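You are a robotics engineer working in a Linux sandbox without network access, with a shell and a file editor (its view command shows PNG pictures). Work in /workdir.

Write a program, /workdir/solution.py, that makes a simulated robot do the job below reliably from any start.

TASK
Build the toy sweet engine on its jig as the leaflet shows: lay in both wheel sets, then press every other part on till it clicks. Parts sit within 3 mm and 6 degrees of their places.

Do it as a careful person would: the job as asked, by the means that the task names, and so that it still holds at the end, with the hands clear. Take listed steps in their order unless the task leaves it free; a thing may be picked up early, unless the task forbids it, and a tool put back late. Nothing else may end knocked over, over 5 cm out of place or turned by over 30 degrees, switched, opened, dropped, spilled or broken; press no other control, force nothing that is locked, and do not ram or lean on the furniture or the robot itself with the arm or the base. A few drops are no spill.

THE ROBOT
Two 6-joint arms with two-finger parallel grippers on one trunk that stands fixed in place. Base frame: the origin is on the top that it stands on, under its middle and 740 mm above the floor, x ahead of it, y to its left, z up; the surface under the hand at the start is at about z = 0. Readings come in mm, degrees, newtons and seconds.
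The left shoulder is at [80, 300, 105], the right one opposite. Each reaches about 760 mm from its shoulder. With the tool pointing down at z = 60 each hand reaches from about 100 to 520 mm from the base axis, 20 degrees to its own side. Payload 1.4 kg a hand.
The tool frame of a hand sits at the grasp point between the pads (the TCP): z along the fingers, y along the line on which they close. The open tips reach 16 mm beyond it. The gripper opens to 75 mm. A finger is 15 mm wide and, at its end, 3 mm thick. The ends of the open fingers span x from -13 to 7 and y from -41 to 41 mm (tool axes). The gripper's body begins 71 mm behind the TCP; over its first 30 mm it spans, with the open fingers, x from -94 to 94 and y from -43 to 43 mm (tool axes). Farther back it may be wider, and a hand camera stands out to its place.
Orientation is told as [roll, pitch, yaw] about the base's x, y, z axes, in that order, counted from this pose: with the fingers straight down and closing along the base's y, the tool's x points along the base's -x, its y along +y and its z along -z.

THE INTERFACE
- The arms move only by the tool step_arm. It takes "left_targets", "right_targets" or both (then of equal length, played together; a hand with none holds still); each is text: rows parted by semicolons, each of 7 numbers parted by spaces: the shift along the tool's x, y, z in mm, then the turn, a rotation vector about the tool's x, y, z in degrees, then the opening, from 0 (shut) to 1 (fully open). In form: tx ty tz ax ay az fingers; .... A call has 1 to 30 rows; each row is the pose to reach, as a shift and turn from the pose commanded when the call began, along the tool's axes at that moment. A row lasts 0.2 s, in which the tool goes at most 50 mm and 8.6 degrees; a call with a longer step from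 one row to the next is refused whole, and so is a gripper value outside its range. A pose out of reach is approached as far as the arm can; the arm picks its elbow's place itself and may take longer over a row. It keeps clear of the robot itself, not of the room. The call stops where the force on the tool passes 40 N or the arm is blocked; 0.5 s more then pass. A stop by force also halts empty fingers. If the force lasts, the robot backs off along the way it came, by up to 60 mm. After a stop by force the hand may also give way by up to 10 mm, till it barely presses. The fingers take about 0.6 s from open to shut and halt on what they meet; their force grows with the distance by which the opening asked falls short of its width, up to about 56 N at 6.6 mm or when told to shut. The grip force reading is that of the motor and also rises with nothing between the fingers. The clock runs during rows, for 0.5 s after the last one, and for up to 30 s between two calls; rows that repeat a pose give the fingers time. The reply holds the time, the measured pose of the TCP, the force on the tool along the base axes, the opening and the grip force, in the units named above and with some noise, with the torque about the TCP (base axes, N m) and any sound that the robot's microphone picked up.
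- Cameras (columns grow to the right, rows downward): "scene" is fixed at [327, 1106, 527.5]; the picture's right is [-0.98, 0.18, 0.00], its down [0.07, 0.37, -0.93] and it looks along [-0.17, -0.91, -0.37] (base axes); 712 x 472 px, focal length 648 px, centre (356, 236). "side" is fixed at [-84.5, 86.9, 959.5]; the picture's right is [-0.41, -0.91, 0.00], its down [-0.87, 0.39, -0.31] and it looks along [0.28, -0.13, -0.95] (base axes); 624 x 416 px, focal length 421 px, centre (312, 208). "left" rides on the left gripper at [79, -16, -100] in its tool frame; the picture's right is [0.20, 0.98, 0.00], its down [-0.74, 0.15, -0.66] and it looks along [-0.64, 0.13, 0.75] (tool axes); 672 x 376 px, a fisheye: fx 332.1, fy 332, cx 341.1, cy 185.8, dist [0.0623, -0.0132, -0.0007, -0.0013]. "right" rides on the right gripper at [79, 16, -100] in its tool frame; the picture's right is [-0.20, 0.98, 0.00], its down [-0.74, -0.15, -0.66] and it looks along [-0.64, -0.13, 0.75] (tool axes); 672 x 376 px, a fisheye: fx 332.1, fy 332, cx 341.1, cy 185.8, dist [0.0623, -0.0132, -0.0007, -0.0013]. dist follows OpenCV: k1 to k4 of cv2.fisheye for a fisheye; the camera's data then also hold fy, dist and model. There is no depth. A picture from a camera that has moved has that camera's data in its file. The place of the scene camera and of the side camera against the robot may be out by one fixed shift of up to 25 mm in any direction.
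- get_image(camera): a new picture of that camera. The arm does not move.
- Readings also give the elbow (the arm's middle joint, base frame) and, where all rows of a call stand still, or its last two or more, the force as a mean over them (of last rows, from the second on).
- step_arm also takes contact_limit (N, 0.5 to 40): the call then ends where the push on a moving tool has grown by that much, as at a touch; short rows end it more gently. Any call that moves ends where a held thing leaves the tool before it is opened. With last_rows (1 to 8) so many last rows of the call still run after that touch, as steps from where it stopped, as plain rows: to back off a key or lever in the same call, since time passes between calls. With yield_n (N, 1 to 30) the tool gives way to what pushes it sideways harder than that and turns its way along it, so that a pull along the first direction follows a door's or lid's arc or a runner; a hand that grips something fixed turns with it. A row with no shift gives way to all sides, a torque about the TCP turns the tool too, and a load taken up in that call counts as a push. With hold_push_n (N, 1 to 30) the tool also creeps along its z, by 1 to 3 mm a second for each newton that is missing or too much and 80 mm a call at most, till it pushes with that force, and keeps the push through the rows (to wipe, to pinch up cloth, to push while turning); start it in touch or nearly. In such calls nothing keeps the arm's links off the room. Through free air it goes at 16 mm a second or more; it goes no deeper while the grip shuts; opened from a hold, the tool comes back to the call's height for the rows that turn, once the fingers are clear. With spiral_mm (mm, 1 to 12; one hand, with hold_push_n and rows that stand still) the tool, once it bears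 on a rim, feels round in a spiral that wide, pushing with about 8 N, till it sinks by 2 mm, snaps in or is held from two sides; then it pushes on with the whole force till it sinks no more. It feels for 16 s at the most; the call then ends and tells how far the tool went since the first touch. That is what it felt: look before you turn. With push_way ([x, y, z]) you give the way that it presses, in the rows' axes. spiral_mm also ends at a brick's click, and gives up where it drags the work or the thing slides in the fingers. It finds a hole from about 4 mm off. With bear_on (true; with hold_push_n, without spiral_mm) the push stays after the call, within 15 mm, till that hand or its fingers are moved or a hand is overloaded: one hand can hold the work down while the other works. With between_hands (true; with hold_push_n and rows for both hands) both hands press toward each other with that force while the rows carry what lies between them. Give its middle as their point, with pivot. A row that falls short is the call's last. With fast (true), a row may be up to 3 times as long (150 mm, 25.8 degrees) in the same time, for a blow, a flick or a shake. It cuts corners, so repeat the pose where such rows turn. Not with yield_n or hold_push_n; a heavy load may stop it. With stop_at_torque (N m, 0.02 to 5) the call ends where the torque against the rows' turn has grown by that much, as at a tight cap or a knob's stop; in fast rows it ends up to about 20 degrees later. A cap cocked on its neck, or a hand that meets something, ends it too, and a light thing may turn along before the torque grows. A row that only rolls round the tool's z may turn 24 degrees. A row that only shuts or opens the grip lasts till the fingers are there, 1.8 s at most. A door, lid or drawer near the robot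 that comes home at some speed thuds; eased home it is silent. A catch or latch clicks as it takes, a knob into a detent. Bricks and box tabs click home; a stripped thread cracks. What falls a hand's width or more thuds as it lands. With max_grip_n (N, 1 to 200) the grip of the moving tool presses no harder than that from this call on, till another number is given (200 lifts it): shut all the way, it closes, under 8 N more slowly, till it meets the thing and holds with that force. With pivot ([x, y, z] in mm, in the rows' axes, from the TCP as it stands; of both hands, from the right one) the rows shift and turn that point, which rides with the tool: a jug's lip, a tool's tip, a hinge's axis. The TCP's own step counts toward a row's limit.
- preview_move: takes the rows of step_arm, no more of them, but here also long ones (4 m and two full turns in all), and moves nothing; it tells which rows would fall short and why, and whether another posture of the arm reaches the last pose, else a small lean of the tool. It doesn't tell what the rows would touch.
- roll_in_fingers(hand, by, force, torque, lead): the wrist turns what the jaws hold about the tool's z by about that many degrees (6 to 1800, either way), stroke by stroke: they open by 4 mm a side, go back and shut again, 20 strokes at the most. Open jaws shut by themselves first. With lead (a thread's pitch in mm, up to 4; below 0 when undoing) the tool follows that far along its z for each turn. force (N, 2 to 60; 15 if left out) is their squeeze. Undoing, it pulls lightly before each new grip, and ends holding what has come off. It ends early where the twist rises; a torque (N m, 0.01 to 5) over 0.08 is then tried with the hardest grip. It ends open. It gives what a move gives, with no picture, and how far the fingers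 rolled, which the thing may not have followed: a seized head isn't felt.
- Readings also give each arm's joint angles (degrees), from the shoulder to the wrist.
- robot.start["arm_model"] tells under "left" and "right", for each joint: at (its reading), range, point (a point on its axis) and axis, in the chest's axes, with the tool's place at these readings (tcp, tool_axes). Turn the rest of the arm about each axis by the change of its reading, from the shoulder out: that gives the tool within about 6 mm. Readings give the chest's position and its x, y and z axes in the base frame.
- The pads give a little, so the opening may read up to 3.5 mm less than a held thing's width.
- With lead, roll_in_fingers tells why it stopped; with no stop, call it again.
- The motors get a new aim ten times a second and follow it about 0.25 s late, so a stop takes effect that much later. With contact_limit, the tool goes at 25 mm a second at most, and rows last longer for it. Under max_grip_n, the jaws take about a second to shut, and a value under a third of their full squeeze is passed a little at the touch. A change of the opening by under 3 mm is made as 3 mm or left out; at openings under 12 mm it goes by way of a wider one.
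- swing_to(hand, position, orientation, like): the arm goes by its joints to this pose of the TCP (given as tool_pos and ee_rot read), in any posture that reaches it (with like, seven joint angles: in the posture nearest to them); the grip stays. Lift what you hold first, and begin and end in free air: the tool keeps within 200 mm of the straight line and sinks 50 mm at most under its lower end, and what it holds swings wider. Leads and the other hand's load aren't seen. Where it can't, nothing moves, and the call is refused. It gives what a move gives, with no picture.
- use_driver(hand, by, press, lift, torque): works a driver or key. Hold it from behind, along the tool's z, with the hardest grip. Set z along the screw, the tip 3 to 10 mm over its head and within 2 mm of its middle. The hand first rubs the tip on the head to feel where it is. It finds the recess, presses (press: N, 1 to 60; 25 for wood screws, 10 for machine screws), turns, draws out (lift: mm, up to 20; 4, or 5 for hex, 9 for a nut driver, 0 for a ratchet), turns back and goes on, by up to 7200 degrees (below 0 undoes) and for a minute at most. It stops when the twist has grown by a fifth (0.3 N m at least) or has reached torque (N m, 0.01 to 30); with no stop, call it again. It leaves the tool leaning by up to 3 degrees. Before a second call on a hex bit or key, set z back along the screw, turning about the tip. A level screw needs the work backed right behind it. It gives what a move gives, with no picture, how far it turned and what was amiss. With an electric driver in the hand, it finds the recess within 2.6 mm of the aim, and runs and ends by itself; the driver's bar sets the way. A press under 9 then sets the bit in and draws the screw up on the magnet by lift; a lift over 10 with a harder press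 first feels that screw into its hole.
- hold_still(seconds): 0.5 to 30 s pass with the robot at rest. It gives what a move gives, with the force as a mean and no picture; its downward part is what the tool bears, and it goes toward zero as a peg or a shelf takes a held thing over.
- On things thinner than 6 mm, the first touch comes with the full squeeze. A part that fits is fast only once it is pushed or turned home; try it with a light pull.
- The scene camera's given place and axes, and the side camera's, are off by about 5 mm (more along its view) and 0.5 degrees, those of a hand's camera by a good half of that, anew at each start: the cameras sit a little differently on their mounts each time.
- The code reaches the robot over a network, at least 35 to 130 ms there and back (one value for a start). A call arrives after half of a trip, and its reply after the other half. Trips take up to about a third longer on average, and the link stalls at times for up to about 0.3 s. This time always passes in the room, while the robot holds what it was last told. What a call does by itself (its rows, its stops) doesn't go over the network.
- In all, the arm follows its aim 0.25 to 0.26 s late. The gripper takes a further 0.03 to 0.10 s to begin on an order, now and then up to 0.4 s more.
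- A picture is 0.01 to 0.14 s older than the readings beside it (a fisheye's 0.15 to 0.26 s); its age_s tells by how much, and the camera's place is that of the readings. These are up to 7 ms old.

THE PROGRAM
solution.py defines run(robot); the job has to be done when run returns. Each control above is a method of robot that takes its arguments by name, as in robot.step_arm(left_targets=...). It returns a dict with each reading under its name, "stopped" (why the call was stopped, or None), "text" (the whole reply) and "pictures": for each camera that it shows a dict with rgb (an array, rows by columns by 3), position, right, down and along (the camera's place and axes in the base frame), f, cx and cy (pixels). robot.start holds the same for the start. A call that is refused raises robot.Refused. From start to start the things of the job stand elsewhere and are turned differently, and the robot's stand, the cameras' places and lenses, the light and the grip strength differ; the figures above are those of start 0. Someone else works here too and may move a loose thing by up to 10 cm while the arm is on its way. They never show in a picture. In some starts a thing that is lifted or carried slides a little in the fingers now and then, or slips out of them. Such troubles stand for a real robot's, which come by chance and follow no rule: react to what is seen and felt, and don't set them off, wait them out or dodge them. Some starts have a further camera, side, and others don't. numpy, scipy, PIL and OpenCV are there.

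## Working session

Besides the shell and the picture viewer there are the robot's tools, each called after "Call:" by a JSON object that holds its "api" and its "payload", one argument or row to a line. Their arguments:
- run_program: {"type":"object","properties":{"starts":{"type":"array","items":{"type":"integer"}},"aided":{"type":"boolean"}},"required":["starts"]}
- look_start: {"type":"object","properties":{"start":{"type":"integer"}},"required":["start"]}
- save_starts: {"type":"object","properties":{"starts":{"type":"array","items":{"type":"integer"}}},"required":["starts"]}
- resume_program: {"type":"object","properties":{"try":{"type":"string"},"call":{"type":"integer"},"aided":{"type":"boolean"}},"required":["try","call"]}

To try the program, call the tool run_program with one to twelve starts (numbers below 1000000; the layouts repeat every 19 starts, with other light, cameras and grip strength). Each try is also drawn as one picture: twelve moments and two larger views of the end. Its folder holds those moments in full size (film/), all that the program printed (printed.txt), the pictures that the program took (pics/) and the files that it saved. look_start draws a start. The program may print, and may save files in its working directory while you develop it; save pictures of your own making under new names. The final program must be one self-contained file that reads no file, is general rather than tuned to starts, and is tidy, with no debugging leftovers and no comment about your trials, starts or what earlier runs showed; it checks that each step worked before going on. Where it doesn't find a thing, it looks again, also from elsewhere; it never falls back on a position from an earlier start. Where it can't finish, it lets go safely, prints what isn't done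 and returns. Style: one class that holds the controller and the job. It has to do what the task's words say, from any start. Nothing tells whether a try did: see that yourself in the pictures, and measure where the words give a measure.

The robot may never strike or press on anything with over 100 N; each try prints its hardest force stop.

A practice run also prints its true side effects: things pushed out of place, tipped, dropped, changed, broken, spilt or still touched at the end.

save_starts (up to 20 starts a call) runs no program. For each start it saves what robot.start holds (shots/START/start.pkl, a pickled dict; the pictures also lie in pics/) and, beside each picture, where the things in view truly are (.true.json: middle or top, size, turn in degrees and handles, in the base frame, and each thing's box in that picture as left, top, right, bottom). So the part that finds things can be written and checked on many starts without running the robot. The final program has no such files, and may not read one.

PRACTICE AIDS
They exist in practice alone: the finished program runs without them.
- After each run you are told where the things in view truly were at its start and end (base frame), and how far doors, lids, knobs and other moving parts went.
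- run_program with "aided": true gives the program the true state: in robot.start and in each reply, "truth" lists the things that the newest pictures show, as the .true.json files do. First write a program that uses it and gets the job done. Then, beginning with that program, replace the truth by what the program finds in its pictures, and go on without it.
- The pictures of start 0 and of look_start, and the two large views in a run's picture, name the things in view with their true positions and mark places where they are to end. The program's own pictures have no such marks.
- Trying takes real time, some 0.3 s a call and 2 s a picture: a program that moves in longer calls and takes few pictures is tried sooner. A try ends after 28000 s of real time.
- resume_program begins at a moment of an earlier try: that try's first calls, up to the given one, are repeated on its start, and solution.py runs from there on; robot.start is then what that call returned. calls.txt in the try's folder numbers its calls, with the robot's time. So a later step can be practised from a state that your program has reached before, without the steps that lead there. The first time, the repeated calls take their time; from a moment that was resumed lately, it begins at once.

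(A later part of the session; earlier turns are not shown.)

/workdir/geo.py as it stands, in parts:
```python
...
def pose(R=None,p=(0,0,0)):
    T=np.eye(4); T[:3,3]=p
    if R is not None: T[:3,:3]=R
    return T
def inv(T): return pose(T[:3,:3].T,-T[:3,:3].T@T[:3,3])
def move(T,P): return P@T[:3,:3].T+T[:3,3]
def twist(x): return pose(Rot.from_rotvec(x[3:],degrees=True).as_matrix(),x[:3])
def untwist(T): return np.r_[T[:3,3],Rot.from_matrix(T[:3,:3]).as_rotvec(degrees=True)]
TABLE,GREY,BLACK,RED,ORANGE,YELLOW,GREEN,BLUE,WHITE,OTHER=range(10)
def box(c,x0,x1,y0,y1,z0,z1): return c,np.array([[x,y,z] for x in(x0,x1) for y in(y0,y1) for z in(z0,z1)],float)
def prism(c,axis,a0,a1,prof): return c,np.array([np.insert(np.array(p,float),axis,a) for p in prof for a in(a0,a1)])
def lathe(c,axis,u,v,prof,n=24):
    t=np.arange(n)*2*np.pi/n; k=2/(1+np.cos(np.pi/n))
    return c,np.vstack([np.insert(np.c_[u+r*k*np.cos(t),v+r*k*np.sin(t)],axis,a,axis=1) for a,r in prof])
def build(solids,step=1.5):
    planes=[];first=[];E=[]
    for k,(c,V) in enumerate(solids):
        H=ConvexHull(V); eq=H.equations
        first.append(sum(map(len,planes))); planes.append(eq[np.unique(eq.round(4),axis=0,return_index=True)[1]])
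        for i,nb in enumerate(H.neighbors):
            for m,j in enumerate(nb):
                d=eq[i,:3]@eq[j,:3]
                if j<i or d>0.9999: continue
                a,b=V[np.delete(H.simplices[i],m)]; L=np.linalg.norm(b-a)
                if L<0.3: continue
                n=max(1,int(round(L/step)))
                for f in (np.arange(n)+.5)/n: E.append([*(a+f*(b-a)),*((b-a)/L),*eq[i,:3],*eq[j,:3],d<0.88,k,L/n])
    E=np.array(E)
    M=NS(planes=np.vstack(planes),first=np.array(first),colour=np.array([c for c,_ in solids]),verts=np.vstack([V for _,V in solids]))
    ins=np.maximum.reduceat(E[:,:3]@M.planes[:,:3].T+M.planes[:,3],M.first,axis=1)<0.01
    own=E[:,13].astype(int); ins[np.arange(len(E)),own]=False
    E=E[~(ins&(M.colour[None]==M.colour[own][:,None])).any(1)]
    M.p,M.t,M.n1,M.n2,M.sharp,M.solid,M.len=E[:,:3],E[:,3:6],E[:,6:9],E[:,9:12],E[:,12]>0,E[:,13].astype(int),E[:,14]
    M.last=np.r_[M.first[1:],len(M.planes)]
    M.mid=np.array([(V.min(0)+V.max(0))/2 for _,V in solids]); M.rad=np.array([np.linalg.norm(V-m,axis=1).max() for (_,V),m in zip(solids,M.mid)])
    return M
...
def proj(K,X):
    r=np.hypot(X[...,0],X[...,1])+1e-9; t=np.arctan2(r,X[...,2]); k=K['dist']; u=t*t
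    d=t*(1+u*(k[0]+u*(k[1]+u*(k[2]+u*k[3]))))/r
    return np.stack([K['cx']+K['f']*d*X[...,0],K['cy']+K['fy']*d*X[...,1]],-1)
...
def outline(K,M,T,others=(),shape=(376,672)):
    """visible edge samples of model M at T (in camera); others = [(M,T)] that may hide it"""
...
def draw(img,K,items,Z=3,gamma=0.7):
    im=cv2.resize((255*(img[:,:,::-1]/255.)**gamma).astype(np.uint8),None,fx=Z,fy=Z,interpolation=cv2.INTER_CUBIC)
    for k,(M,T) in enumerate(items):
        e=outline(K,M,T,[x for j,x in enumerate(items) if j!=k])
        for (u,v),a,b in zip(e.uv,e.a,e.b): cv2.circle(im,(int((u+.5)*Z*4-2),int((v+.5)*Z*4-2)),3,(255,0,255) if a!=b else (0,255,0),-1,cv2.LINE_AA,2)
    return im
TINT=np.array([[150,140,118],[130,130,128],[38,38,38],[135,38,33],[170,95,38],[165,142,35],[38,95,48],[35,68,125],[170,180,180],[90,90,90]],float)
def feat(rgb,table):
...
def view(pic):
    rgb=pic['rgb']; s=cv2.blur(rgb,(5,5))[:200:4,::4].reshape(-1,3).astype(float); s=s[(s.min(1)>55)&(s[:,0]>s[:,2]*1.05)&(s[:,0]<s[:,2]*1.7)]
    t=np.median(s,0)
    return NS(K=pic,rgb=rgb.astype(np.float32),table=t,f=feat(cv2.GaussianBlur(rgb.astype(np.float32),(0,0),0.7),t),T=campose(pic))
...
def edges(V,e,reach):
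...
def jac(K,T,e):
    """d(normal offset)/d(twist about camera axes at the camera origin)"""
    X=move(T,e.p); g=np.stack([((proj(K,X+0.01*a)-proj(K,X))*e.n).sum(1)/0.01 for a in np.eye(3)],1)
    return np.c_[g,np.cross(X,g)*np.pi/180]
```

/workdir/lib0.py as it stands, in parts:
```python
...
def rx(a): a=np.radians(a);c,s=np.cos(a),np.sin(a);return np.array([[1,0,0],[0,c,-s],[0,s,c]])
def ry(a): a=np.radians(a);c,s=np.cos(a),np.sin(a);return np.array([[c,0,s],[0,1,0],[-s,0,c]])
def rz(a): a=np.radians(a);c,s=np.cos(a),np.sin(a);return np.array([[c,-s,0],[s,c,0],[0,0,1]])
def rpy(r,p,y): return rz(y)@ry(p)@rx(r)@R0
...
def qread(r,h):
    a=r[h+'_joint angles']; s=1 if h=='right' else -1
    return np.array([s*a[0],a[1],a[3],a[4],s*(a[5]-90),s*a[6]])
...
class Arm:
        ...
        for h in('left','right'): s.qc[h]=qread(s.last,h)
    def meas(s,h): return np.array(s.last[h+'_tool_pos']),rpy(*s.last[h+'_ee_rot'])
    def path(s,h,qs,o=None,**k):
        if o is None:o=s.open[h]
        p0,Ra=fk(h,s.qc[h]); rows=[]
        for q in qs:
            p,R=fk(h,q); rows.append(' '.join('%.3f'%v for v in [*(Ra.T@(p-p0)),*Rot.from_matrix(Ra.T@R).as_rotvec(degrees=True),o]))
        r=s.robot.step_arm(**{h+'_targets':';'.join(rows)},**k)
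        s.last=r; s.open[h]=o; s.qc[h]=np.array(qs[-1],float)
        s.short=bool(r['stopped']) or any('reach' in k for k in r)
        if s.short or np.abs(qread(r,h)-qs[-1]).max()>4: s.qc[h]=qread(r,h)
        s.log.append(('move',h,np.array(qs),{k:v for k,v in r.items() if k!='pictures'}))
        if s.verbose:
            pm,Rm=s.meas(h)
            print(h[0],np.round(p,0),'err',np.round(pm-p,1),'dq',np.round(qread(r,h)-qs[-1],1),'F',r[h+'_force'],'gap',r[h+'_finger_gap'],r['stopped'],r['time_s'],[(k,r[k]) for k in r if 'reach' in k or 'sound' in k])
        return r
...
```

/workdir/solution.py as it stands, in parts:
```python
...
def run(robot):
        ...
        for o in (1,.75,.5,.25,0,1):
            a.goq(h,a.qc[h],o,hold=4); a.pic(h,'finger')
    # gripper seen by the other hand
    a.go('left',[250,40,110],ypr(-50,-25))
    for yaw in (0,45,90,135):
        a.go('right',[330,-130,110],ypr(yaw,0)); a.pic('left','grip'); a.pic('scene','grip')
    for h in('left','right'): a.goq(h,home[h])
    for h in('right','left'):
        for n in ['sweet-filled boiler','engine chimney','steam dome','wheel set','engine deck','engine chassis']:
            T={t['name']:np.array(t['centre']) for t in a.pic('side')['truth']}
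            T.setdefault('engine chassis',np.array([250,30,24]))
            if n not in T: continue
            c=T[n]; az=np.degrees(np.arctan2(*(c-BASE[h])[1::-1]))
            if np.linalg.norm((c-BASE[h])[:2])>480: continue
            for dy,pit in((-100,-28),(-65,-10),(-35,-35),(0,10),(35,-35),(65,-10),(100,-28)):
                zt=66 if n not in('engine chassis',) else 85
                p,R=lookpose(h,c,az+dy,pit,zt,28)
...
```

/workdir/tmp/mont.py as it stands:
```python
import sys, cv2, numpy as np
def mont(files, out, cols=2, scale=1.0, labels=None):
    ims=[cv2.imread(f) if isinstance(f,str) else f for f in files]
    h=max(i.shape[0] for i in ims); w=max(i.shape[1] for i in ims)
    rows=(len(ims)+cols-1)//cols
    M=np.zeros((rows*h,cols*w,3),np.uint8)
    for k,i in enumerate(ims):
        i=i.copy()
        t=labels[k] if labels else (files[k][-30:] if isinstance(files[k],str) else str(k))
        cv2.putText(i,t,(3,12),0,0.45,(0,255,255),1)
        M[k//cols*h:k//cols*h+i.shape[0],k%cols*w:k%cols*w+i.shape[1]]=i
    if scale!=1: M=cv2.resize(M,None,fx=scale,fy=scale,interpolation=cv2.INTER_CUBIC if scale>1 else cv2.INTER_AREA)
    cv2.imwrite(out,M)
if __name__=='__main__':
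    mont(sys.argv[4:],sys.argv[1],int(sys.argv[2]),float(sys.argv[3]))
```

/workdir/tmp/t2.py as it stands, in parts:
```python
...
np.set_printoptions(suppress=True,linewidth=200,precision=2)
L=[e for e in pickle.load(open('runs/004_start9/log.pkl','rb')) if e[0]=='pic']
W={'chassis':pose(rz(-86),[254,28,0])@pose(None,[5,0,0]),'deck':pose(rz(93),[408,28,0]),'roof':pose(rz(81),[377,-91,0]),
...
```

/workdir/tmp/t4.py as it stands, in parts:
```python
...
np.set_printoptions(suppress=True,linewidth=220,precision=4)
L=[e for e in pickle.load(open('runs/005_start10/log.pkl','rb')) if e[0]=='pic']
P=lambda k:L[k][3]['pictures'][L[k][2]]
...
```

View /workdir/tmp/b.png

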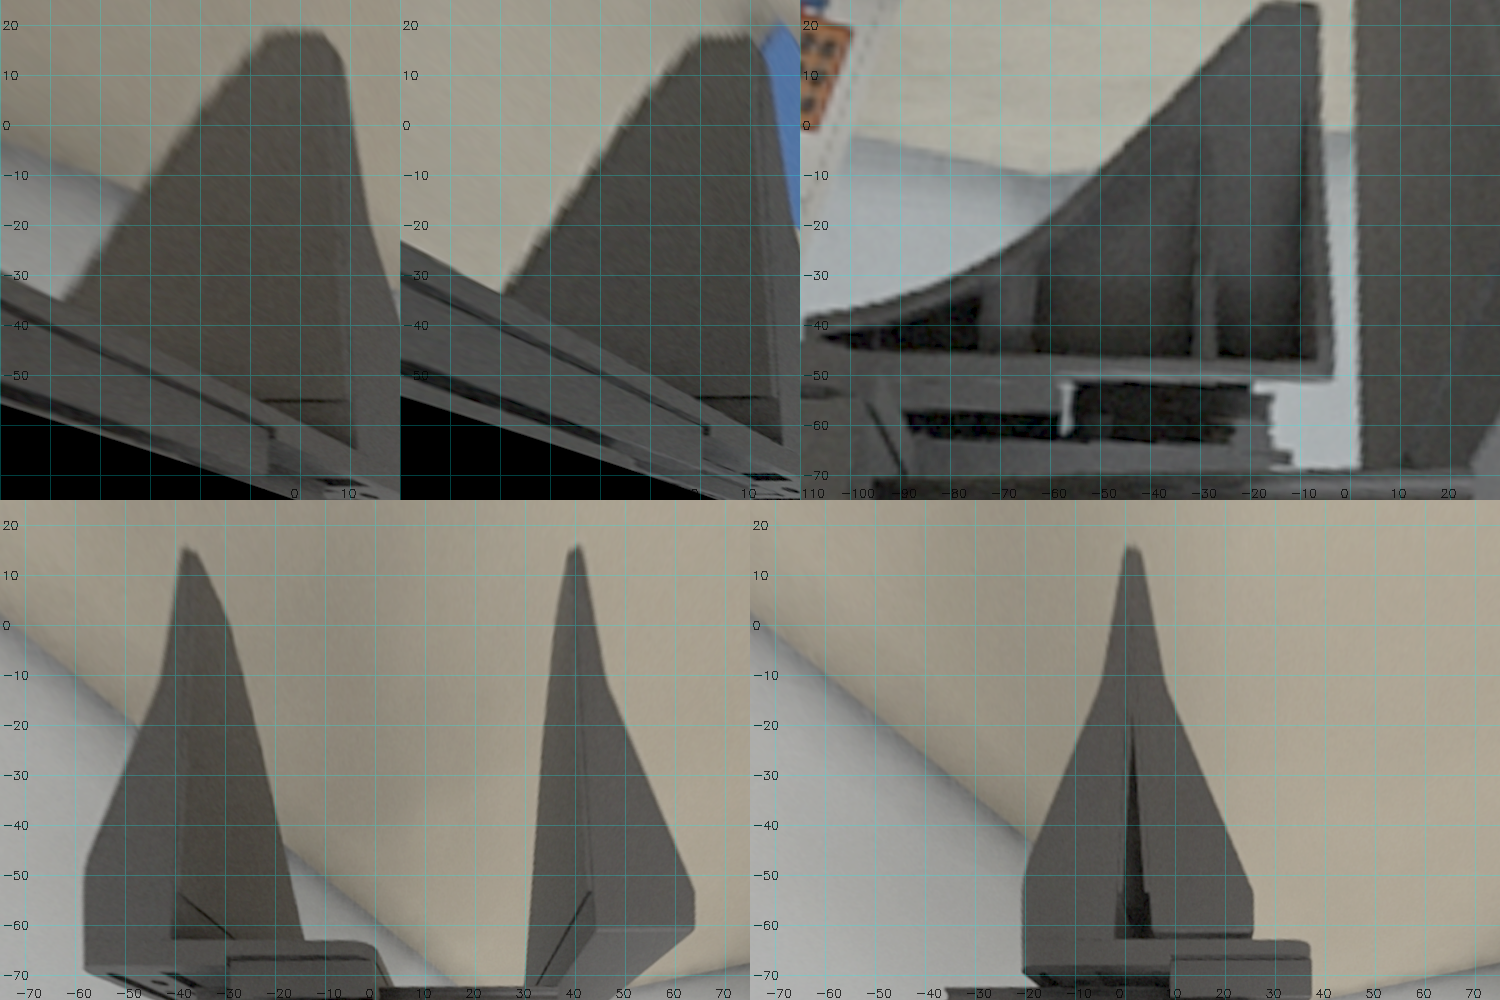

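View /workdir/tmp/a.png

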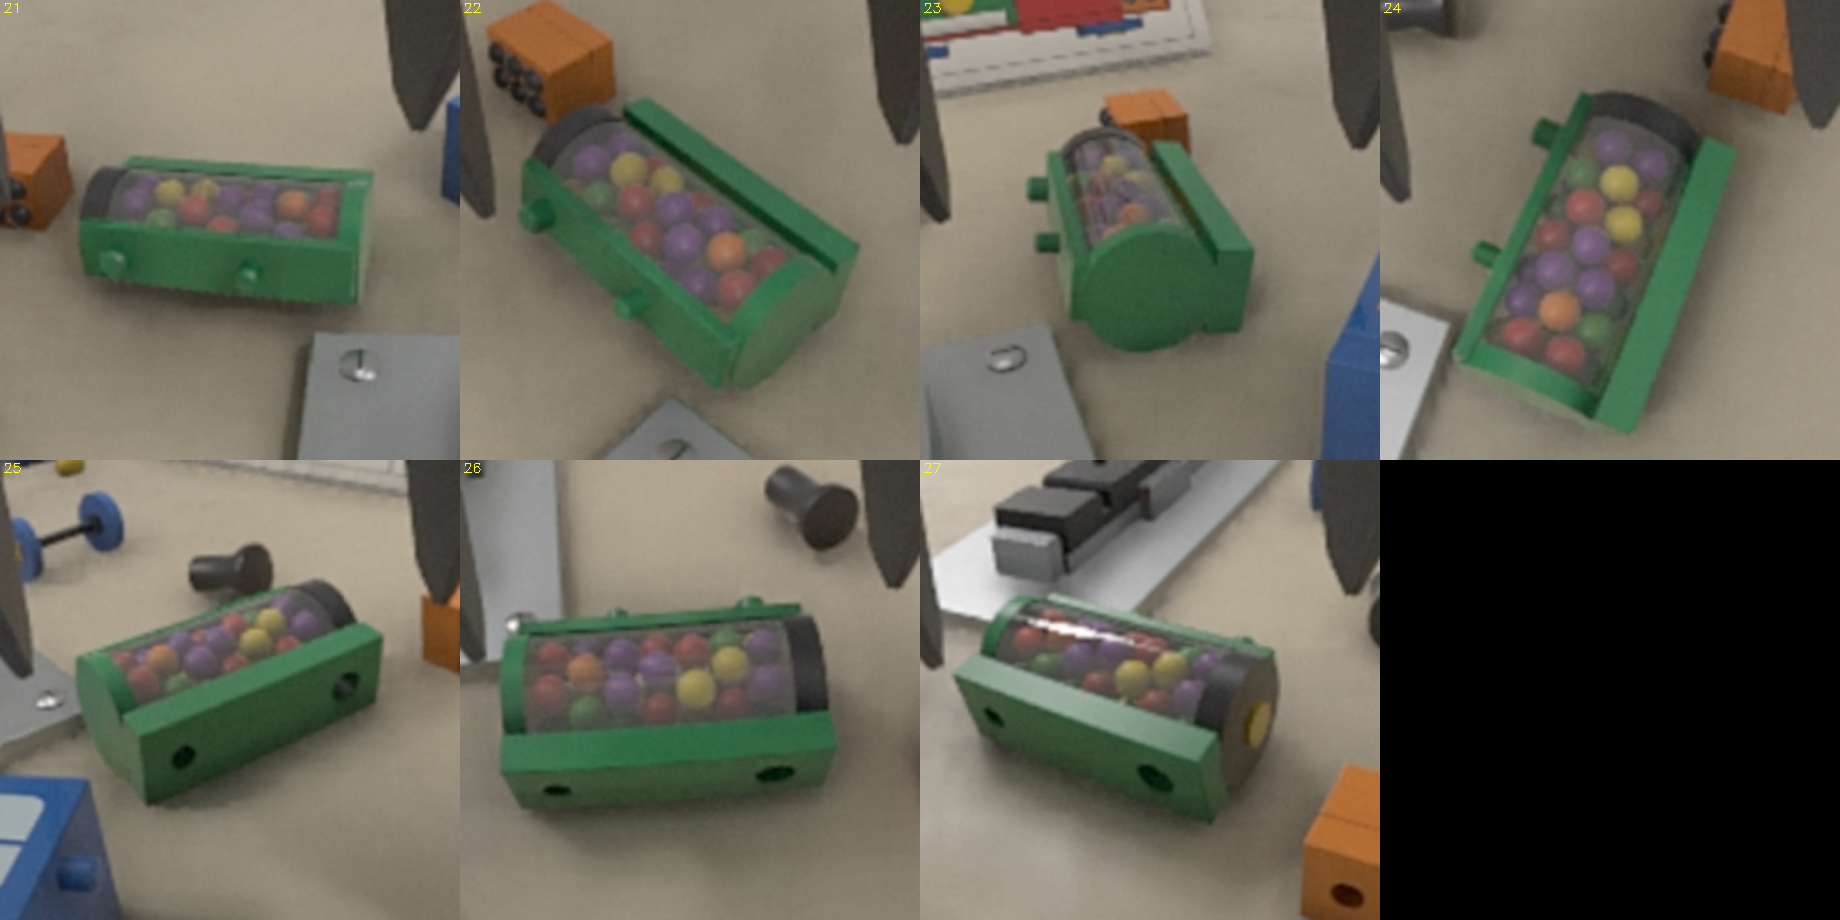

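```bash
cd /workdir; python3 - <<'E'
s=open('geo.py').read()
s=s.replace("planes=[];first=[];E=[]\n","planes=[];first=[];E=[];nv=0\n")
s=s.replace("a,b=V[np.delete(H.simplices[i],m)]; L","ab=np.delete(H.simplices[i],m); a,b=V[ab]; L")
s=s.replace("d<0.88,k,L/n])\n","d<0.88,k,L/n,*(ab+nv),f])\n        nv+=len(V)\n")
s=s.replace("    M.last=np","    M.ab=E[:,15:17].astype(int); M.fr=E[:,17]\n    M.last=np")
s=s.replace("TABLE,GREY,BLACK,RED,ORANGE,YELLOW,GREEN,BLUE,WHITE,OTHER=range(10)","TABLE,GREY,BLACK,RED,ORANGE,YELLOW,GREEN,BLUE,WHITE,OTHER,HRED,HORANGE,HGREEN,HBLUE=range(14)")
s=s.replace("[90,90,90]],float)","[90,75,75],[40,8,8],[55,22,8],[12,32,15],[8,18,40]],float)")
open('geo.py','w').write(s)
E
cat > models.py <<'E'
from geo import *
D0=dict(ch_l=66,ch_w=15,ch_z0=14,ch_z1=29,nose=-80,nose_z=16,nose_top=28,nose_xt=-68,nose_w=15,sl=40,sw=3,sc=4.5,scz=27,sz=20,cp=18,cp1=4,cp2=2.7,cph=34,
 jx0=-106,jx1=98,jw=44,jz=4,jp_w=11,js_l=18,js_y0=16,js_y1=20,js_z=20,jr0=67,jr1=73,jf0=-87,jf1=-81,je_w=11,je_z=20,
 dk_l=68,dk_w=17,dk_h=10,dk_p=15,dh=18,dh1=4.2,dh2=3.1,db1=-52,db2=-5,db1r=3.8,pr=2.7,dc=26.5,dcy=9,dk=57.5,dky=7.5,
 cb_x=18,cb_y=16,cb_h=46,cb_p=52,cb_py=9,cb_hy=9,hr=3,w_x=11,w_z0=24,w_z1=40,w_m=.7,st_x=14,st_z0=14,st_z1=16.6,
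 bk_x=10.5,bk_y=16,bk_h=23,bk_hy=7.5,co_x=4.5,co_y=9.5,co_r=4,co_h=26,
 rf_x=21.5,rf_y=19,rf_h=13,rf_h0=8,rf_y1=14,
 bo_x0=-34,bo_x1=34,bo_w=12,bo_h=8,bo_zc=23,bo_r=15,bo_c0=-28,bo_c1=29,bo_tr=13.5,bo_sw=8,bo_s0=37,bo_s1=40,bo_sx0=-32,bo_sx1=34,bo_p1=-24,bo_p2=9,bo_p1r=3.5,bo_ph=45,bo_h1=-24,bo_h2=23,bo_b=-36,bo_br=5,
 wh_r=14,wh_y0=19,wh_y1=24,wh_ax=2.5,wh_hr=6,wh_hy=24.5,wh_cr=4,wh_cy=16.5,
 cm_r=6.5,cm_z=17,cm_R=10.5,cm_z2=25,cm_h=27,cm_hr=4,do_r=7.5,do_z=12,do_h=19,
 f_tip=16,f_x1=7,f_xt=4,f_xb=-6,f_t0=2,f_t1=6,f_z1=-12,f_t2=22,f_z2=-50,f_xb1=-28,f_xb2=-60,f_i2=2.5,f_x2=9)
def peg(c,x,y,r,z0,z1): return lathe(c,2,x,y,[(z0,r),(z1-.6,r),(z1,r-.6)],16)
def spot(c,x,y,r,z): return lathe(c,2,x,y,[(z-.03,r),(z+.03,r)],16)
def solids(name,d):
    d=NS(**d); S=(-1,1)
    if name=='chassis':
        blk=lambda prof:prism(BLACK,1,-d.ch_w,d.ch_w,prof)
        side=lambda x,s:[(x+s*d.sw,d.sz-1),(x+s*d.sw,d.scz),(x+s*d.sc,d.ch_z1)]
        return [box(BLACK,-d.ch_l,d.ch_l,-d.ch_w,d.ch_w,d.ch_z0,d.sz),blk(side(-d.sl,1)+side(d.sl,-1)),
          *[blk(side(s*d.sl,s)+[(s*d.ch_l,d.sz-1),(s*d.ch_l,d.ch_z1)]) for s in S],
          peg(BLACK,-d.cp,0,d.cp1,d.ch_z1,d.cph),peg(BLACK,d.cp,0,d.cp2,d.ch_z1,d.cph),
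          prism(YELLOW,1,-d.nose_w,d.nose_w,[(-d.ch_l,d.ch_z0),(-d.ch_l,d.nose_top),(d.nose_xt,d.nose_top),(d.nose,d.nose_z),(d.nose,d.ch_z0)])]
    if name=='jig': return [box(GREY,d.jx0,d.jx1,-d.jw,d.jw,0,d.jz),box(GREY,d.jf1,d.jr0,-d.jp_w,d.jp_w,d.jz,d.ch_z0),*[box(GREY,-d.js_l,d.js_l,s*d.js_y0,s*d.js_y1,d.jz,d.js_z) for s in S],
          box(GREY,d.jr0,d.jr1,-d.je_w,d.je_w,d.jz,d.je_z),box(GREY,d.jf0,d.jf1,-d.je_w,d.je_w,d.jz,d.je_z)]
    if name=='deck': return [box(RED,-d.dk_l,d.dk_l,-d.dk_w,d.dk_w,0,d.dk_h),spot(HRED,-d.dh,0,d.dh1,d.dk_h),spot(HRED,d.dh,0,d.dh2,d.dk_h),peg(RED,d.db1,0,d.db1r,d.dk_h,d.dk_p),
          *[peg(RED,x,y,d.pr,d.dk_h,d.dk_p) for x,y in[(d.db2,0),(d.dc,d.dcy),(d.dc,-d.dcy),(d.dk,d.dky),(d.dk,-d.dky)]]]
    if name=='cab':
        win=lambda s,t:prism(WHITE,1,s*d.cb_y-.03,s*d.cb_y+.03,[(t*x,z) for x,z in[(d.w_m,d.w_z0),(d.w_x-3,d.w_z0),(d.w_x-1,d.w_z0+1),(d.w_x,d.w_z0+3),(d.w_x,d.w_z1-3),(d.w_x-1,d.w_z1-1),(d.w_x-3,d.w_z1),(d.w_m,d.w_z1)]])
        return [box(BLUE,-d.cb_x,d.cb_x,-d.cb_y,d.cb_y,0,d.cb_h),*[peg(BLUE,0,s*d.cb_py,d.pr,d.cb_h,d.cb_p) for s in S],*[spot(HBLUE,0,s*d.cb_hy,d.hr,0) for s in S],
          *[win(s,t) for s in S for t in S],*[box(YELLOW,-d.st_x,d.st_x,s*d.cb_y-.03,s*d.cb_y+.03,d.st_z0,d.st_z1) for s in S]]
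    if name=='bunker': return [box(ORANGE,-d.bk_x,d.bk_x,-d.bk_y,d.bk_y,0,d.bk_h),*[spot(HORANGE,0,s*d.bk_hy,d.hr,0) for s in S],
          *[lathe(BLACK,2,s*d.co_x,t*d.co_y,[(d.bk_h,d.co_r),(d.bk_h+.6*(d.co_h-d.bk_h),d.co_r*.75),(d.co_h,d.co_r*.25)],12) for s in S for t in(-1,0,1)]]
    if name=='roof': return [prism(RED,0,-d.rf_x,d.rf_x,[(s*y,z) for s in S for y,z in((d.rf_y,0),(d.rf_y,d.rf_h0),(d.rf_y1,d.rf_h))])]
    if name=='boiler':
        disc=lambda c,a,b,r,n=32:lathe(c,0,0,d.bo_zc,[(a,r),(b,r)],n)
        return [box(GREEN,d.bo_x0,d.bo_x1,-d.bo_w,d.bo_w,0,d.bo_h),box(GREEN,d.bo_sx0,d.bo_sx1,-d.bo_sw,d.bo_sw,d.bo_s0,d.bo_s1),disc(GREEN,d.bo_c1,d.bo_x1,d.bo_r),disc(BLACK,d.bo_x0,d.bo_c0,d.bo_r),
          disc(OTHER,d.bo_c0,d.bo_c1,d.bo_tr),disc(YELLOW,d.bo_b,d.bo_x0,d.bo_br,16),peg(GREEN,d.bo_p1,0,d.bo_p1r,d.bo_s1,d.bo_ph),peg(GREEN,d.bo_p2,0,d.pr,d.bo_s1,d.bo_ph),spot(HGREEN,d.bo_h1,0,d.dh1,0),spot(HGREEN,d.bo_h2,0,d.hr,0)]
    if name.startswith('wheel'):
        disc=lambda c,a,b,r,n=16:lathe(c,1,0,0,[(a,r),(b,r)],n)
        return [disc(BLACK,-d.wh_y0,d.wh_y0,d.wh_ax),*[x for s in S for x in(disc(BLUE,s*d.wh_y0,s*d.wh_y1,d.wh_r,32),disc(YELLOW,s*d.wh_y1,s*d.wh_hy,d.wh_hr),disc(BLACK,s*d.wh_cy,s*d.wh_y0,d.wh_cr))]]
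    if name=='chimney': return [lathe(BLACK,2,0,0,[(0,d.cm_r),(d.cm_z,d.cm_r)]),lathe(BLACK,2,0,0,[(d.cm_z,d.cm_r),(d.cm_z2,d.cm_R),(d.cm_h,d.cm_R)])]
    if name=='dome': return [lathe(YELLOW,2,0,0,[(0,d.do_r)]+[(d.do_z+(d.do_h-d.do_z)*np.sin(a),d.do_r*np.cos(a)) for a in np.radians([0,20,40,60,80])]),spot(HORANGE,0,0,d.hr,0)]
    if name.startswith('finger'):
        s=1 if name[-1]=='+' else -1
        lv=[(d.f_tip,d.f_xb,d.f_xt,0,d.f_t0),(d.f_tip-6,d.f_xb-4.5,d.f_x1,0,d.f_t0+1),(d.f_z1,d.f_xb1,d.f_x1,0,d.f_t1),(d.f_z2,d.f_xb2,d.f_x2,d.f_i2,d.f_t2),(-70,d.f_xb2,d.f_x2,d.f_i2,d.f_t2)]
        sl=lambda ls:(BLACK,np.array([[x,s*y,z] for z,a,b,c,e in ls for x in(a,b) for y in(c,e)],float))
        return [sl(lv[:3]),sl(lv[2:])]
    if name=='rail': return [box(BLACK,-60,8,-60,60,-90,-62)]
E
cat > tmp/ba.py <<'E'
import sys; sys.path[:0]=['/workdir','/workdir/tmp']
from models import *; import pickle,os
from lib0 import rpy,qread
from mont import mont
import scipy.sparse as sp
np.set_printoptions(suppress=True,linewidth=200,precision=2)
NAMES={'engine deck':'deck','cab roof':'roof','engine cab':'cab','coal bunker':'bunker','sweet-filled boiler':'boiler','engine chimney':'chimney','steam dome':'dome','wheel set':'wheel','engine chassis':'chassis'}
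MID={'deck':[0,0,7.5],'roof':[0,0,6.5],'cab':[0,0,26],'bunker':[0,0,13],'boiler':[-1,0,22.5],'chimney':[0,0,13.5],'dome':[0,0,9.5],'wheel':[0,0,0],'chassis':[-7,0,24]}
def load(run):
    A=pickle.load(open(run+'/log.pkl','rb')); Vs=[]; th={}; mv={}
    for e in A:
        if e[0]=='move': mv[e[1]]=e[2]
        if e[0]!='pic': continue
        for t in e[3]['truth']:
            if t['name'] in NAMES:
                n=NAMES[t['name']]
                if n=='wheel': n+=str(int(t['centre'][1]>(205 if '004' in run else 100)))
                th[n]=t
        if e[2] in('left','right') and e[1]!='grip':
            V=view(e[3]['pictures'][e[2]]); h=V.h=e[2]; r=e[4]; V.tool=pose(rpy(*r[h+'_ee_rot']),r[h+'_tool_pos']); V.gap=r[h+'_finger_gap']; V.q=qread(r,h); V.qc=mv[h][-1]; V.tag=e[1]; V.run=run; Vs.append(V)
    return Vs,th
def hand(V,M,mount=None):
    T=inv(V.T)@V.tool if mount is None else mount@inv(V.T)@V.tool
    return [(M['finger+'],T@pose(None,[0,V.gap/2,0])),(M['finger-'],T@pose(None,[0,-V.gap/2,0])),(M['rail'],T)]
def cands(n,t):
    k=n.rstrip('01'); y=t['yaw']; ti=t['tilt']
    if k in('deck','roof','wheel','chassis'): Rs=[rz(y)]
    elif k in('cab','boiler'): Rs=[rz(y)@rx(s*ti) for s in(1,-1)]
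    elif k=='bunker': Rs=[rz(y)@ry(s*ti) for s in(1,-1)]
    else: Rs=[rz(y+a)@rx(ti) for a in range(0,360,20)]
    return [pose(R,t['centre'])@pose(None,-np.array(MID[k])) for R in Rs]
def fitcam(V,C,items,occ,reaches=(20,14,10,6,4,3,2),sig=(5,5,5,3,3,3.),fixed=()):
    C0=C
    for reach in reaches:
        it=[(m,C@T) for m,T in items]; JJ=[];rr=[];ww=[]
        for k,(m,T) in enumerate(it):
            e=outline(V.K,m,T,it[:k]+it[k+1:]+occ)
            if len(e.i)==0: continue
            off,q=edges(V,e,reach); JJ.append(jac(V.K,T,e)); rr.append(off); ww.append(q*e.w*(1 if reach<5 else ~e.crease))
        if not JJ: return C,0,0
        J,r,w=map(np.concatenate,(JJ,rr,ww)); P=np.diag(1/np.array(sig)**2); x=np.zeros(6); x0=untwist(C@inv(C0))
        for i in range(6):
            u=w/(1+((r-J@x)/(reach*(0.6 if i<2 else 0.25)))**2)/max(1,reach/2)**2/3
            x=np.linalg.solve(J.T@(J*u[:,None])+P,J.T@(u*r)-P@x0)
        C=twist(x)@C
    return C,w.sum(),np.sqrt(np.average(np.minimum((r-J@x)**2,4),weights=w+1e-9))
ALL=['deck','roof','cab','bunker','boiler','chimney','dome','wheel0','wheel1','chassis','jig','finger+','finger-','rail']
if __name__=='__main__':
    M={n:build(solids(n,D0)) for n in ALL}; S=[]
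    for run in('runs/004_start9','runs/005_start10'):
        Vs,th=load(run); W={n:cands(n,t)[0] for n,t in th.items()}
        for V in Vs: V.C=fitcam(V,inv(V.T),[(M[n],W[n]) for n in('deck','roof','chassis','wheel0','wheel1','cab','bunker')],hand(V,M))[0]
        for n,t in th.items():
            cs=cands(n,t)
            if len(cs)==1: continue
            vs=sorted([V for V in Vs if 20<proj(V.K,move(V.C,np.array(t['centre'])))[1]<160 and 40<proj(V.K,move(V.C,np.array(t['centre'])))[0]<630],key=lambda V:np.linalg.norm(move(V.C,np.array(t['centre']))))[:5]
            sc=[]
            for T in cs:
                s=0
                for V in vs:
                    C=fitcam(V,V.C,[(M[n],T)],hand(V,M),(8,4),(2,2,2,.2,.2,.2))[0]; e=outline(V.K,M[n],C@T,hand(V,M))
                    if len(e.i): off,q=edges(V,e,3); s+=np.average(q*np.exp(-off**2/2),weights=e.w)
                sc.append(s)
            W[n]=cs[np.argmax(sc)]; print(n,np.round(sc,1))
        W['jig']=W['chassis'].copy()
        for V in Vs: V.C,V.n,V.rms=fitcam(V,inv(V.T),[(M[n],W[n]) for n in W],hand(V,M))
        print([(int(V.n),round(float(V.rms),1)) for V in Vs])
        S.append((Vs,W,th))
    pickle.dump((S,D0),open('tmp/ba0.pkl','wb'))
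E
time python3 tmp/ba.py
cat > tmp/show.py <<'E'
from ba import *
S,D=pickle.load(open(sys.argv[1],'rb')); M={n:build(solids(n,D)) for n in ALL}; o=[]
Z=float(sys.argv[2])
for a in sys.argv[4:]:
    s,k,*n=a.split(':'); Vs,W,th=S[int(s)]; V=Vs[int(k)]
    im=draw(V.rgb,V.K,[(M[n],V.C@W[n]) for n in W]+hand(V,M,getattr(V,'mount',None)),Z=Z,gamma=.6)
    if n:
        c=(proj(V.K,move(V.C@W[n[0]],np.array(MID.get(n[0].rstrip('01'),[0,0,0]))))*Z).astype(int); r=230
        im=cv2.copyMakeBorder(im,r,r,r,r,0)[c[1]:c[1]+2*r,c[0]:c[0]+2*r]
    o.append(im)
mont(o,'tmp/a.png',int(sys.argv[3]),1,sys.argv[4:])
E
python3 tmp/show.py tmp/ba0.pkl 1.4 2 0:16 0:35 1:14 1:17
```

```text
boiler [1.  0.7]
cab [1.6 0.7]
bunker [3.5 1.8]
chimney [0.5 0.4 0.6 0.7 0.8 0.8 0.6 0.4 0.3 0.2 0.3 0.4 0.6 1.2 1.7 0.8 0.6 0.5]
dome [0.5 0.9 1.4 1.7 2.7 2.5 1.5 1.1 0.6 0.4 0.5 1.  1.  1.7 1.8 1.1 0.6 0.7]
[(454, 1.1), (626, 1.0), (701, 1.0), (532, 1.0), (740, 1.0), (915, 1.0), (807, 1.0), (888, 1.0), (750, 1.1), (579, 1.0), (468, 0.9), (636, 0.9), (752, 0.9), (500, 1.0), (694, 1.0), (1215, 1.0), (1270, 1.0), (1052, 1.0), (893, 1.0), (1061, 1.0), (864, 0.9), (848, 1.0), (730, 1.0), (786, 1.0), (374, 1.0), (92, 0.8), (170, 1.1), (161, 1.0), (525, 1.1), (771, 1.0), (238, 1.0), (574, 1.0), (919, 1.1), (965, 1.0), (1099, 1.0), (1081, 1.0), (1081, 1.0), (923, 1.0), (986, 1.0), (684, 1.0), (972, 0.9), (859, 1.2), (885, 1.0), (751, 1.0), (804, 1.1), (542, 1.0), (586, 1.0), (515, 0.9), (688, 0.9)]
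boiler [1.6 1.1]
cab [1.6 0.8]
bunker [3.8 2. ]
chimney [0.1 0.2 0.3 0.6 1.  0.8 0.9 0.4 0.4 0.2 0.4 0.5 0.8 1.8 1.6 0.7 0.4 0.3]
dome [1.  1.2 1.5 2.  3.  3.  2.  1.4 1.1 0.6 0.6 0.6 0.7 0.9 1.  1.  0.7 0.9]
[(525, 1.0), (525, 1.0), (521, 0.9), (516, 0.9), (505, 0.9), (524, 0.9), (0, 0.0), (0, 0.0), (0, 0.0), (0, 0.0), (0, 0.0), (0, 0.0), (577, 1.0), (638, 1.2), (797, 1.0), (988, 1.0), (997, 1.1), (951, 1.0), (849, 0.9), (576, 1.1), (702, 1.1), (863, 1.2), (719, 1.1), (862, 0.9), (763, 0.9), (768, 1.0), (906, 1.0), (892, 1.0), (1104, 1.0), (854, 1.1), (823, 1.0), (1053, 1.0), (945, 1.0), (807, 1.1), (718, 1.0), (155, 0.7), (25, 0.7), (664, 1.0), (838, 1.0), (629, 0.9), (213, 0.7), (677, 0.8), (955, 0.9), (939, 1.0), (958, 1.1), (1286, 1.0)]
real	0m59.708s
user	0m57.086s
sys	0m1.888s
```

View /workdir/tmp/a.png

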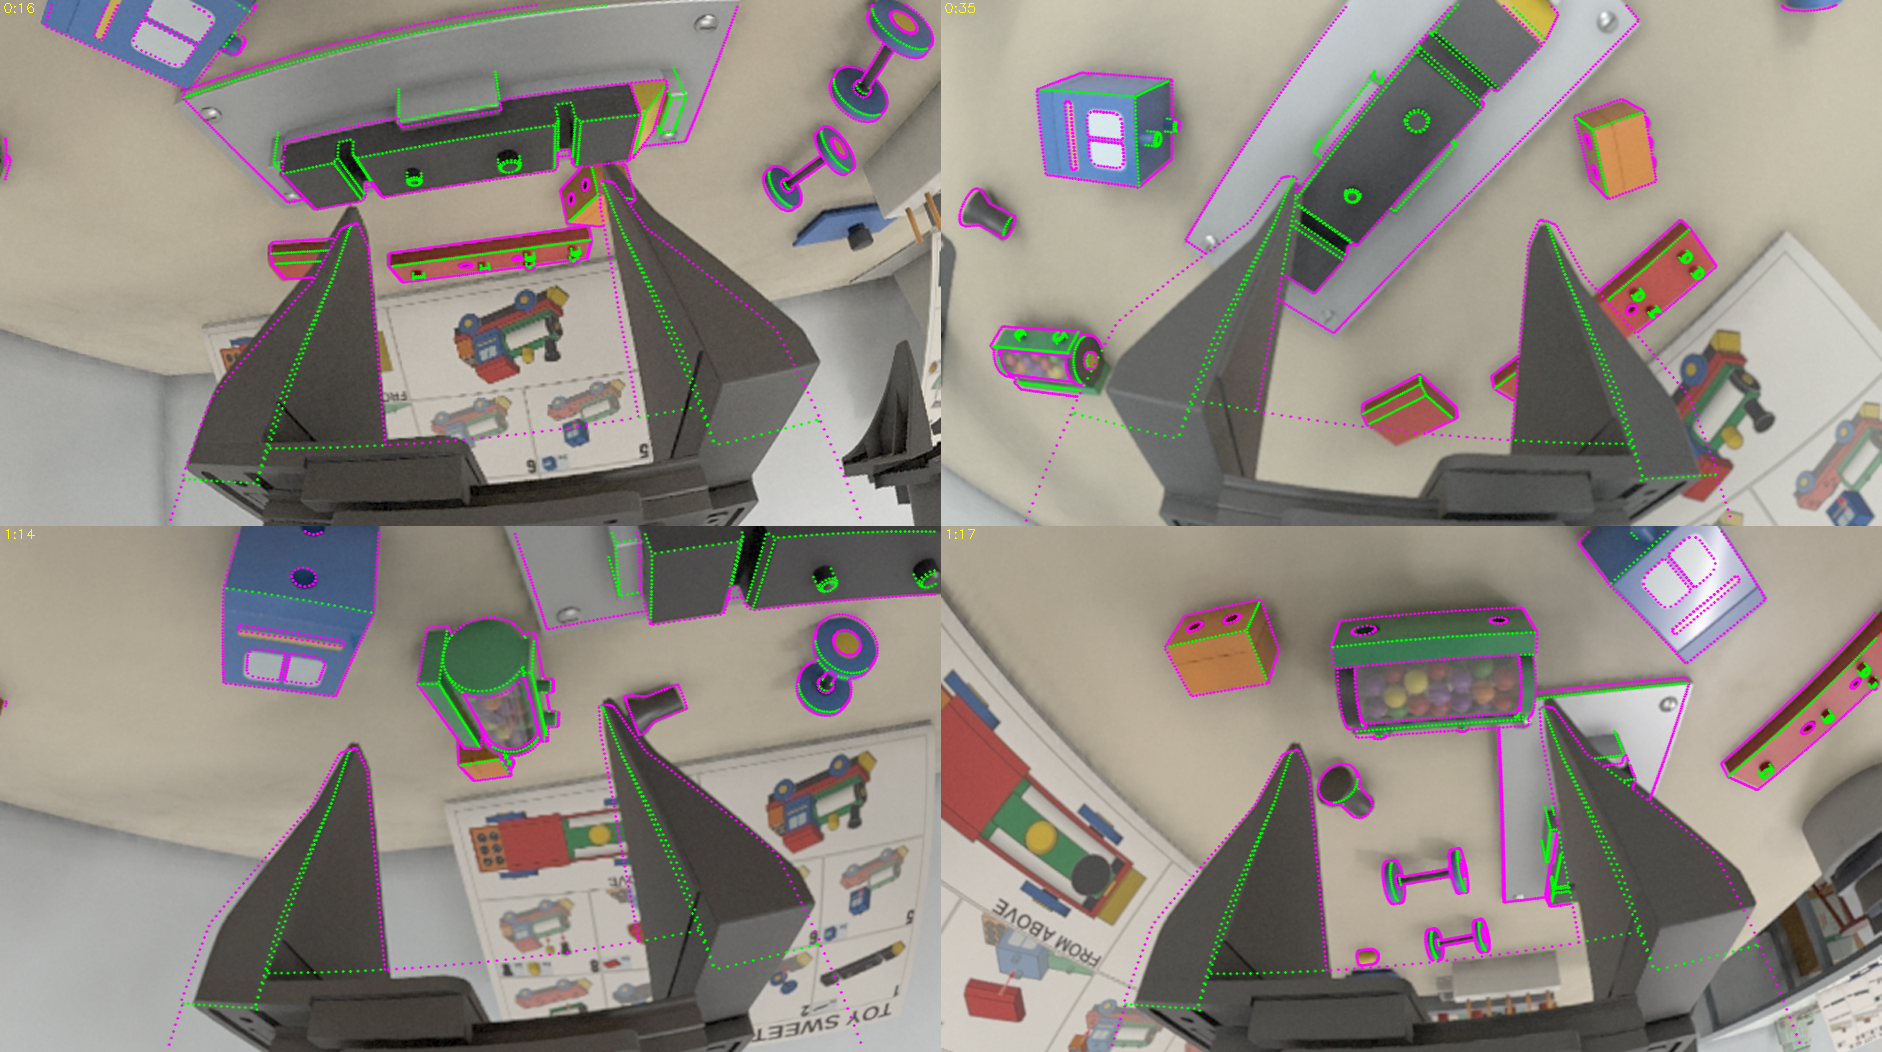

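```bash
cd /workdir; cat > tmp/ba2.py <<'E'
from ba import *
from scipy.sparse.linalg import spsolve
S,D=pickle.load(open(sys.argv[1],'rb'))
D={**D0,**D}
exec(sys.argv[3] if len(sys.argv)>3 else '')
keys=[k for k in D if not k.startswith('f_')]
KN=dict(ch_w=15,ch_z0=14,cph=34,dk_l=68,dk_w=17,dk_p=15,cb_x=18,cb_y=16,cb_p=52,bk_x=10.5,bk_y=16,co_h=26,rf_x=21.5,rf_y=19,rf_h=13,bo_r=15,bo_ph=45,wh_r=14,wh_hy=24.5,cm_R=10.5,cm_h=27,do_r=7.5,do_h=19)
for Vs,W,th in S:
    M={n:build(solids(n,D)) for n in ALL}; mo={}
    for V in Vs:
        if V.h not in mo: mo[V.h]=fitcam(V,np.eye(4),hand(V,M)[:2],[],(14,10,6,4,3),(3,3,3,.3,.3,.3))[0]
        V.mount=mo[V.h]
for reach in eval(os.environ.get('RE','(5,4,3,3,2,2)')):
    M={n:build(solids(n,D)) for n in ALL}; dV={}
    for n in ALL:
        dV[n]=[]
        for j,k in enumerate(keys):
            v=np.vstack([V for _,V in solids(n,{**D,k:D[k]+.01})])-M[n].verts
            if np.abs(v).max()>0: dV[n].append((j,v/.01))
    col=len(keys); rows=[];cols=[];vals=[];R=[];Wt=[];nr=0; prior=[]; idx={}; tags=[]
    for s,(Vs,W,th) in enumerate(S):
        for n in W: idx[s,n]=col; col+=6
        for h in('left','right'): idx[s,h]=col; col+=1
        for k,V in enumerate(Vs):
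            idx[s,k]=col; col+=6
            if V.n<200: continue
            it=[(M[n],V.C@W[n]) for n in W]
            for j,n in enumerate(W):
                m,T=it[j]
                if np.linalg.norm(T[:3,3])>330: continue
                e=outline(V.K,m,T,it[:j]+it[j+1:]+hand(V,M,V.mount))
                if len(e.i)==0: continue
                off,q=edges(V,e,reach); J=jac(V.K,T,e); g=J[:,:3]@T[:3,:3]; N=len(off)
                blocks=[(idx[s,k]+np.arange(6),J),(idx[s,n]+np.arange(6),np.c_[g,np.cross(e.p,g)*np.pi/180])]
                blocks.append((np.array([idx[s,V.h]]),np.tanh((PAL[e.b,0]-PAL[e.a,0])*2)[:,None]))
                ab=m.ab[e.i]; f=m.fr[e.i][:,None]
                blocks.append((np.array([j for j,_ in dV[n]]),np.stack([((v[ab[:,0]]*(1-f)+v[ab[:,1]]*f)*g).sum(1) for _,v in dV[n]],1)))
                for c,B in blocks: rows.append(np.repeat(nr+np.arange(N),len(c))); cols.append(np.tile(c,N)); vals.append(B.ravel())
                R.append(off); Wt.append(q*e.w); nr+=N; tags+=[n]*N
    J=sp.csr_matrix((np.concatenate(vals),(np.concatenate(rows),np.concatenate(cols))),shape=(nr,col)); r=np.concatenate(R); w=np.concatenate(Wt)
    H=np.eye(col)*1e-2; b=np.zeros(col)
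    for j,k in enumerate(keys):
        p=1/.15**2 if k in KN else 1/2**2
        H[j,j]+=p; b[j]+=p*(KN.get(k,D0[k])-D[k])
    for s,(Vs,W,th) in enumerate(S):
        for n in W:
            k=n.rstrip('01'); T=W[n]; c=idx[s,n]; A=np.zeros((0,6)); y=[]
            V=move(T,M[n].verts); mid=np.array(MID.get(k,[0,0,0.]))
            dp=lambda p:np.c_[T[:3,:3],T[:3,:3]@np.cross(np.eye(3),p).T*np.pi/180]
            if n in th: A=dp(mid)[:2]/.3; y=list((np.array(th[n]['centre'])-move(T,mid))[:2]/.3)
            z0=14 if n=='chassis' else 0; low=np.flatnonzero(V[:,2]<V[:,2].min()+(1.5 if k in('deck','roof','cab','bunker','chassis','jig') else 0.001))
            for i in low: A=np.vstack([A,dp(M[n].verts[i])[2]/.02]); y.append((z0-V[i,2])/.02)
            H[c:c+6,c:c+6]+=A.T@A; b[c:c+6]+=A.T@y
    x=np.zeros(col)
    for i in range(4):
        u=w/(1+((r-J@x)/(reach*(.5 if i<1 else .22)))**2)/3
        x=np.linalg.solve((J.T@sp.diags(u)@J).toarray()+H,J.T@(u*r)+b)
    for j,k in enumerate(keys): D[k]+=x[j]
    for s,(Vs,W,th) in enumerate(S):
        for n in W: W[n]=W[n]@twist(x[idx[s,n]:idx[s,n]+6])
        for k,V in enumerate(Vs): V.C=twist(x[idx[s,k]:idx[s,k]+6])@V.C
    res=np.minimum((r-J@x)**2,2); tags=np.array(tags)
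    print(reach,np.sqrt(np.average(res,weights=w)).round(3),[x[idx[s,h]].round(2) for s in range(len(S)) for h in('left','right')],flush=True)
print({str(n):round(float(np.sqrt(np.average(res[tags==n],weights=w[tags==n]))),2) for n in set(tags)})
print(' '.join('%s=%.2f'%(k,D[k]) for k in keys))
for Vs,W,th in S: print('chassis in jig',untwist(inv(W['jig'])@W['chassis']),'tilts',[np.degrees(np.arccos(W[n][2,2])).round(1) for n in('boiler','chimney','dome')],[move(W[n],np.array(MID[n]))[2].round(2) for n in('boiler','chimney','dome')])
pickle.dump((S,D),open(sys.argv[2],'wb'))
E
time python3 tmp/ba2.py tmp/ba0.pkl tmp/ba1.pkl; python3 tmp/show.py tmp/ba1.pkl 3.5 4 1:12:boiler 1:14:boiler 1:15:boiler 1:18:boiler 0:6:cab 0:8:cab 0:39:bunker 0:47:wheel0 0:4:chimney 0:45:dome 0:17:chassis 0:16:chassis
```

```text
5 0.652 [np.float64(-0.38), np.float64(-0.23), np.float64(-0.24), np.float64(-0.32)]
4 0.592 [np.float64(-0.35), np.float64(-0.19), np.float64(-0.19), np.float64(-0.27)]
3 0.55 [np.float64(-0.37), np.float64(-0.19), np.float64(-0.18), np.float64(-0.27)]
3 0.545 [np.float64(-0.38), np.float64(-0.2), np.float64(-0.18), np.float64(-0.27)]
2 0.504 [np.float64(-0.38), np.float64(-0.2), np.float64(-0.18), np.float64(-0.27)]
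2 0.498 [np.float64(-0.39), np.float64(-0.2), np.float64(-0.18), np.float64(-0.27)]
{'dome': 0.46, 'jig': 0.58, 'bunker': 0.49, 'roof': 0.29, 'chimney': 0.52, 'boiler': 0.51, 'wheel1': 0.42, 'chassis': 0.53, 'cab': 0.37, 'wheel0': 0.42, 'deck': 0.45}
ch_l=66.13 ch_w=15.04 ch_z0=14.60 ch_z1=28.47 nose=-80.33 nose_z=17.06 nose_top=27.75 nose_xt=-66.18 nose_w=15.07 sl=40.02 sw=3.15 sc=5.05 scz=26.29 sz=19.42 cp=18.02 cp1=4.01 cp2=2.72 cph=33.91 jx0=-104.72 jx1=99.69 jw=44.74 jz=5.47 jp_w=11.00 js_l=17.88 js_y0=15.91 js_y1=20.54 js_z=20.96 jr0=66.37 jr1=73.46 jf0=-87.80 jf1=-80.48 je_w=11.88 je_z=18.79 dk_l=67.90 dk_w=17.03 dk_h=8.75 dk_p=14.51 dh=18.00 dh1=4.37 dh2=3.17 db1=-51.92 db2=-6.01 db1r=3.96 pr=2.68 dc=25.04 dcy=9.01 dk=56.00 dky=7.02 cb_x=17.83 cb_y=15.92 cb_h=45.77 cb_p=51.93 cb_py=10.48 cb_hy=9.10 hr=3.27 w_x=11.55 w_z0=25.11 w_z1=40.67 w_m=0.90 st_x=13.72 st_z0=15.58 st_z1=17.96 bk_x=10.33 bk_y=15.91 bk_h=22.65 bk_hy=7.02 co_x=4.70 co_y=9.17 co_r=3.95 co_h=26.19 rf_x=21.50 rf_y=18.96 rf_h=12.92 rf_h0=7.67 rf_y1=14.13 bo_x0=-34.21 bo_x1=33.94 bo_w=10.62 bo_h=8.35 bo_zc=21.85 bo_r=14.86 bo_c0=-26.88 bo_c1=28.88 bo_tr=14.39 bo_sw=6.93 bo_s0=34.79 bo_s1=38.85 bo_sx0=-32.94 bo_sx1=32.69 bo_p1=-22.20 bo_p2=9.95 bo_p1r=3.48 bo_ph=44.80 bo_h1=-22.20 bo_h2=23.71 bo_b=-36.00 bo_br=4.65 wh_r=13.94 wh_y0=18.43 wh_y1=23.60 wh_ax=2.46 wh_hr=6.05 wh_hy=24.51 wh_cr=5.06 wh_cy=16.29 cm_r=6.80 cm_z=17.15 cm_R=10.43 cm_z2=24.84 cm_h=26.78 cm_hr=4.00 do_r=7.47 do_z=11.72 do_h=19.03
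chassis in jig [-0.05 -0.01 -0.54 -0.01  0.   -0.12] tilts [np.float64(80.3), np.float64(81.1), np.float64(89.4)] [np.float64(15.08), np.float64(8.83), np.float64(7.57)]
chassis in jig [ 0.06  0.05 -0.54 -0.    0.    0.01] tilts [np.float64(80.0), np.float64(81.9), np.float64(85.5)] [np.float64(14.94), np.float64(8.77), np.float64(8.23)]
real	0m24.641s
user	0m24.913s
sys	0m1.752s
```

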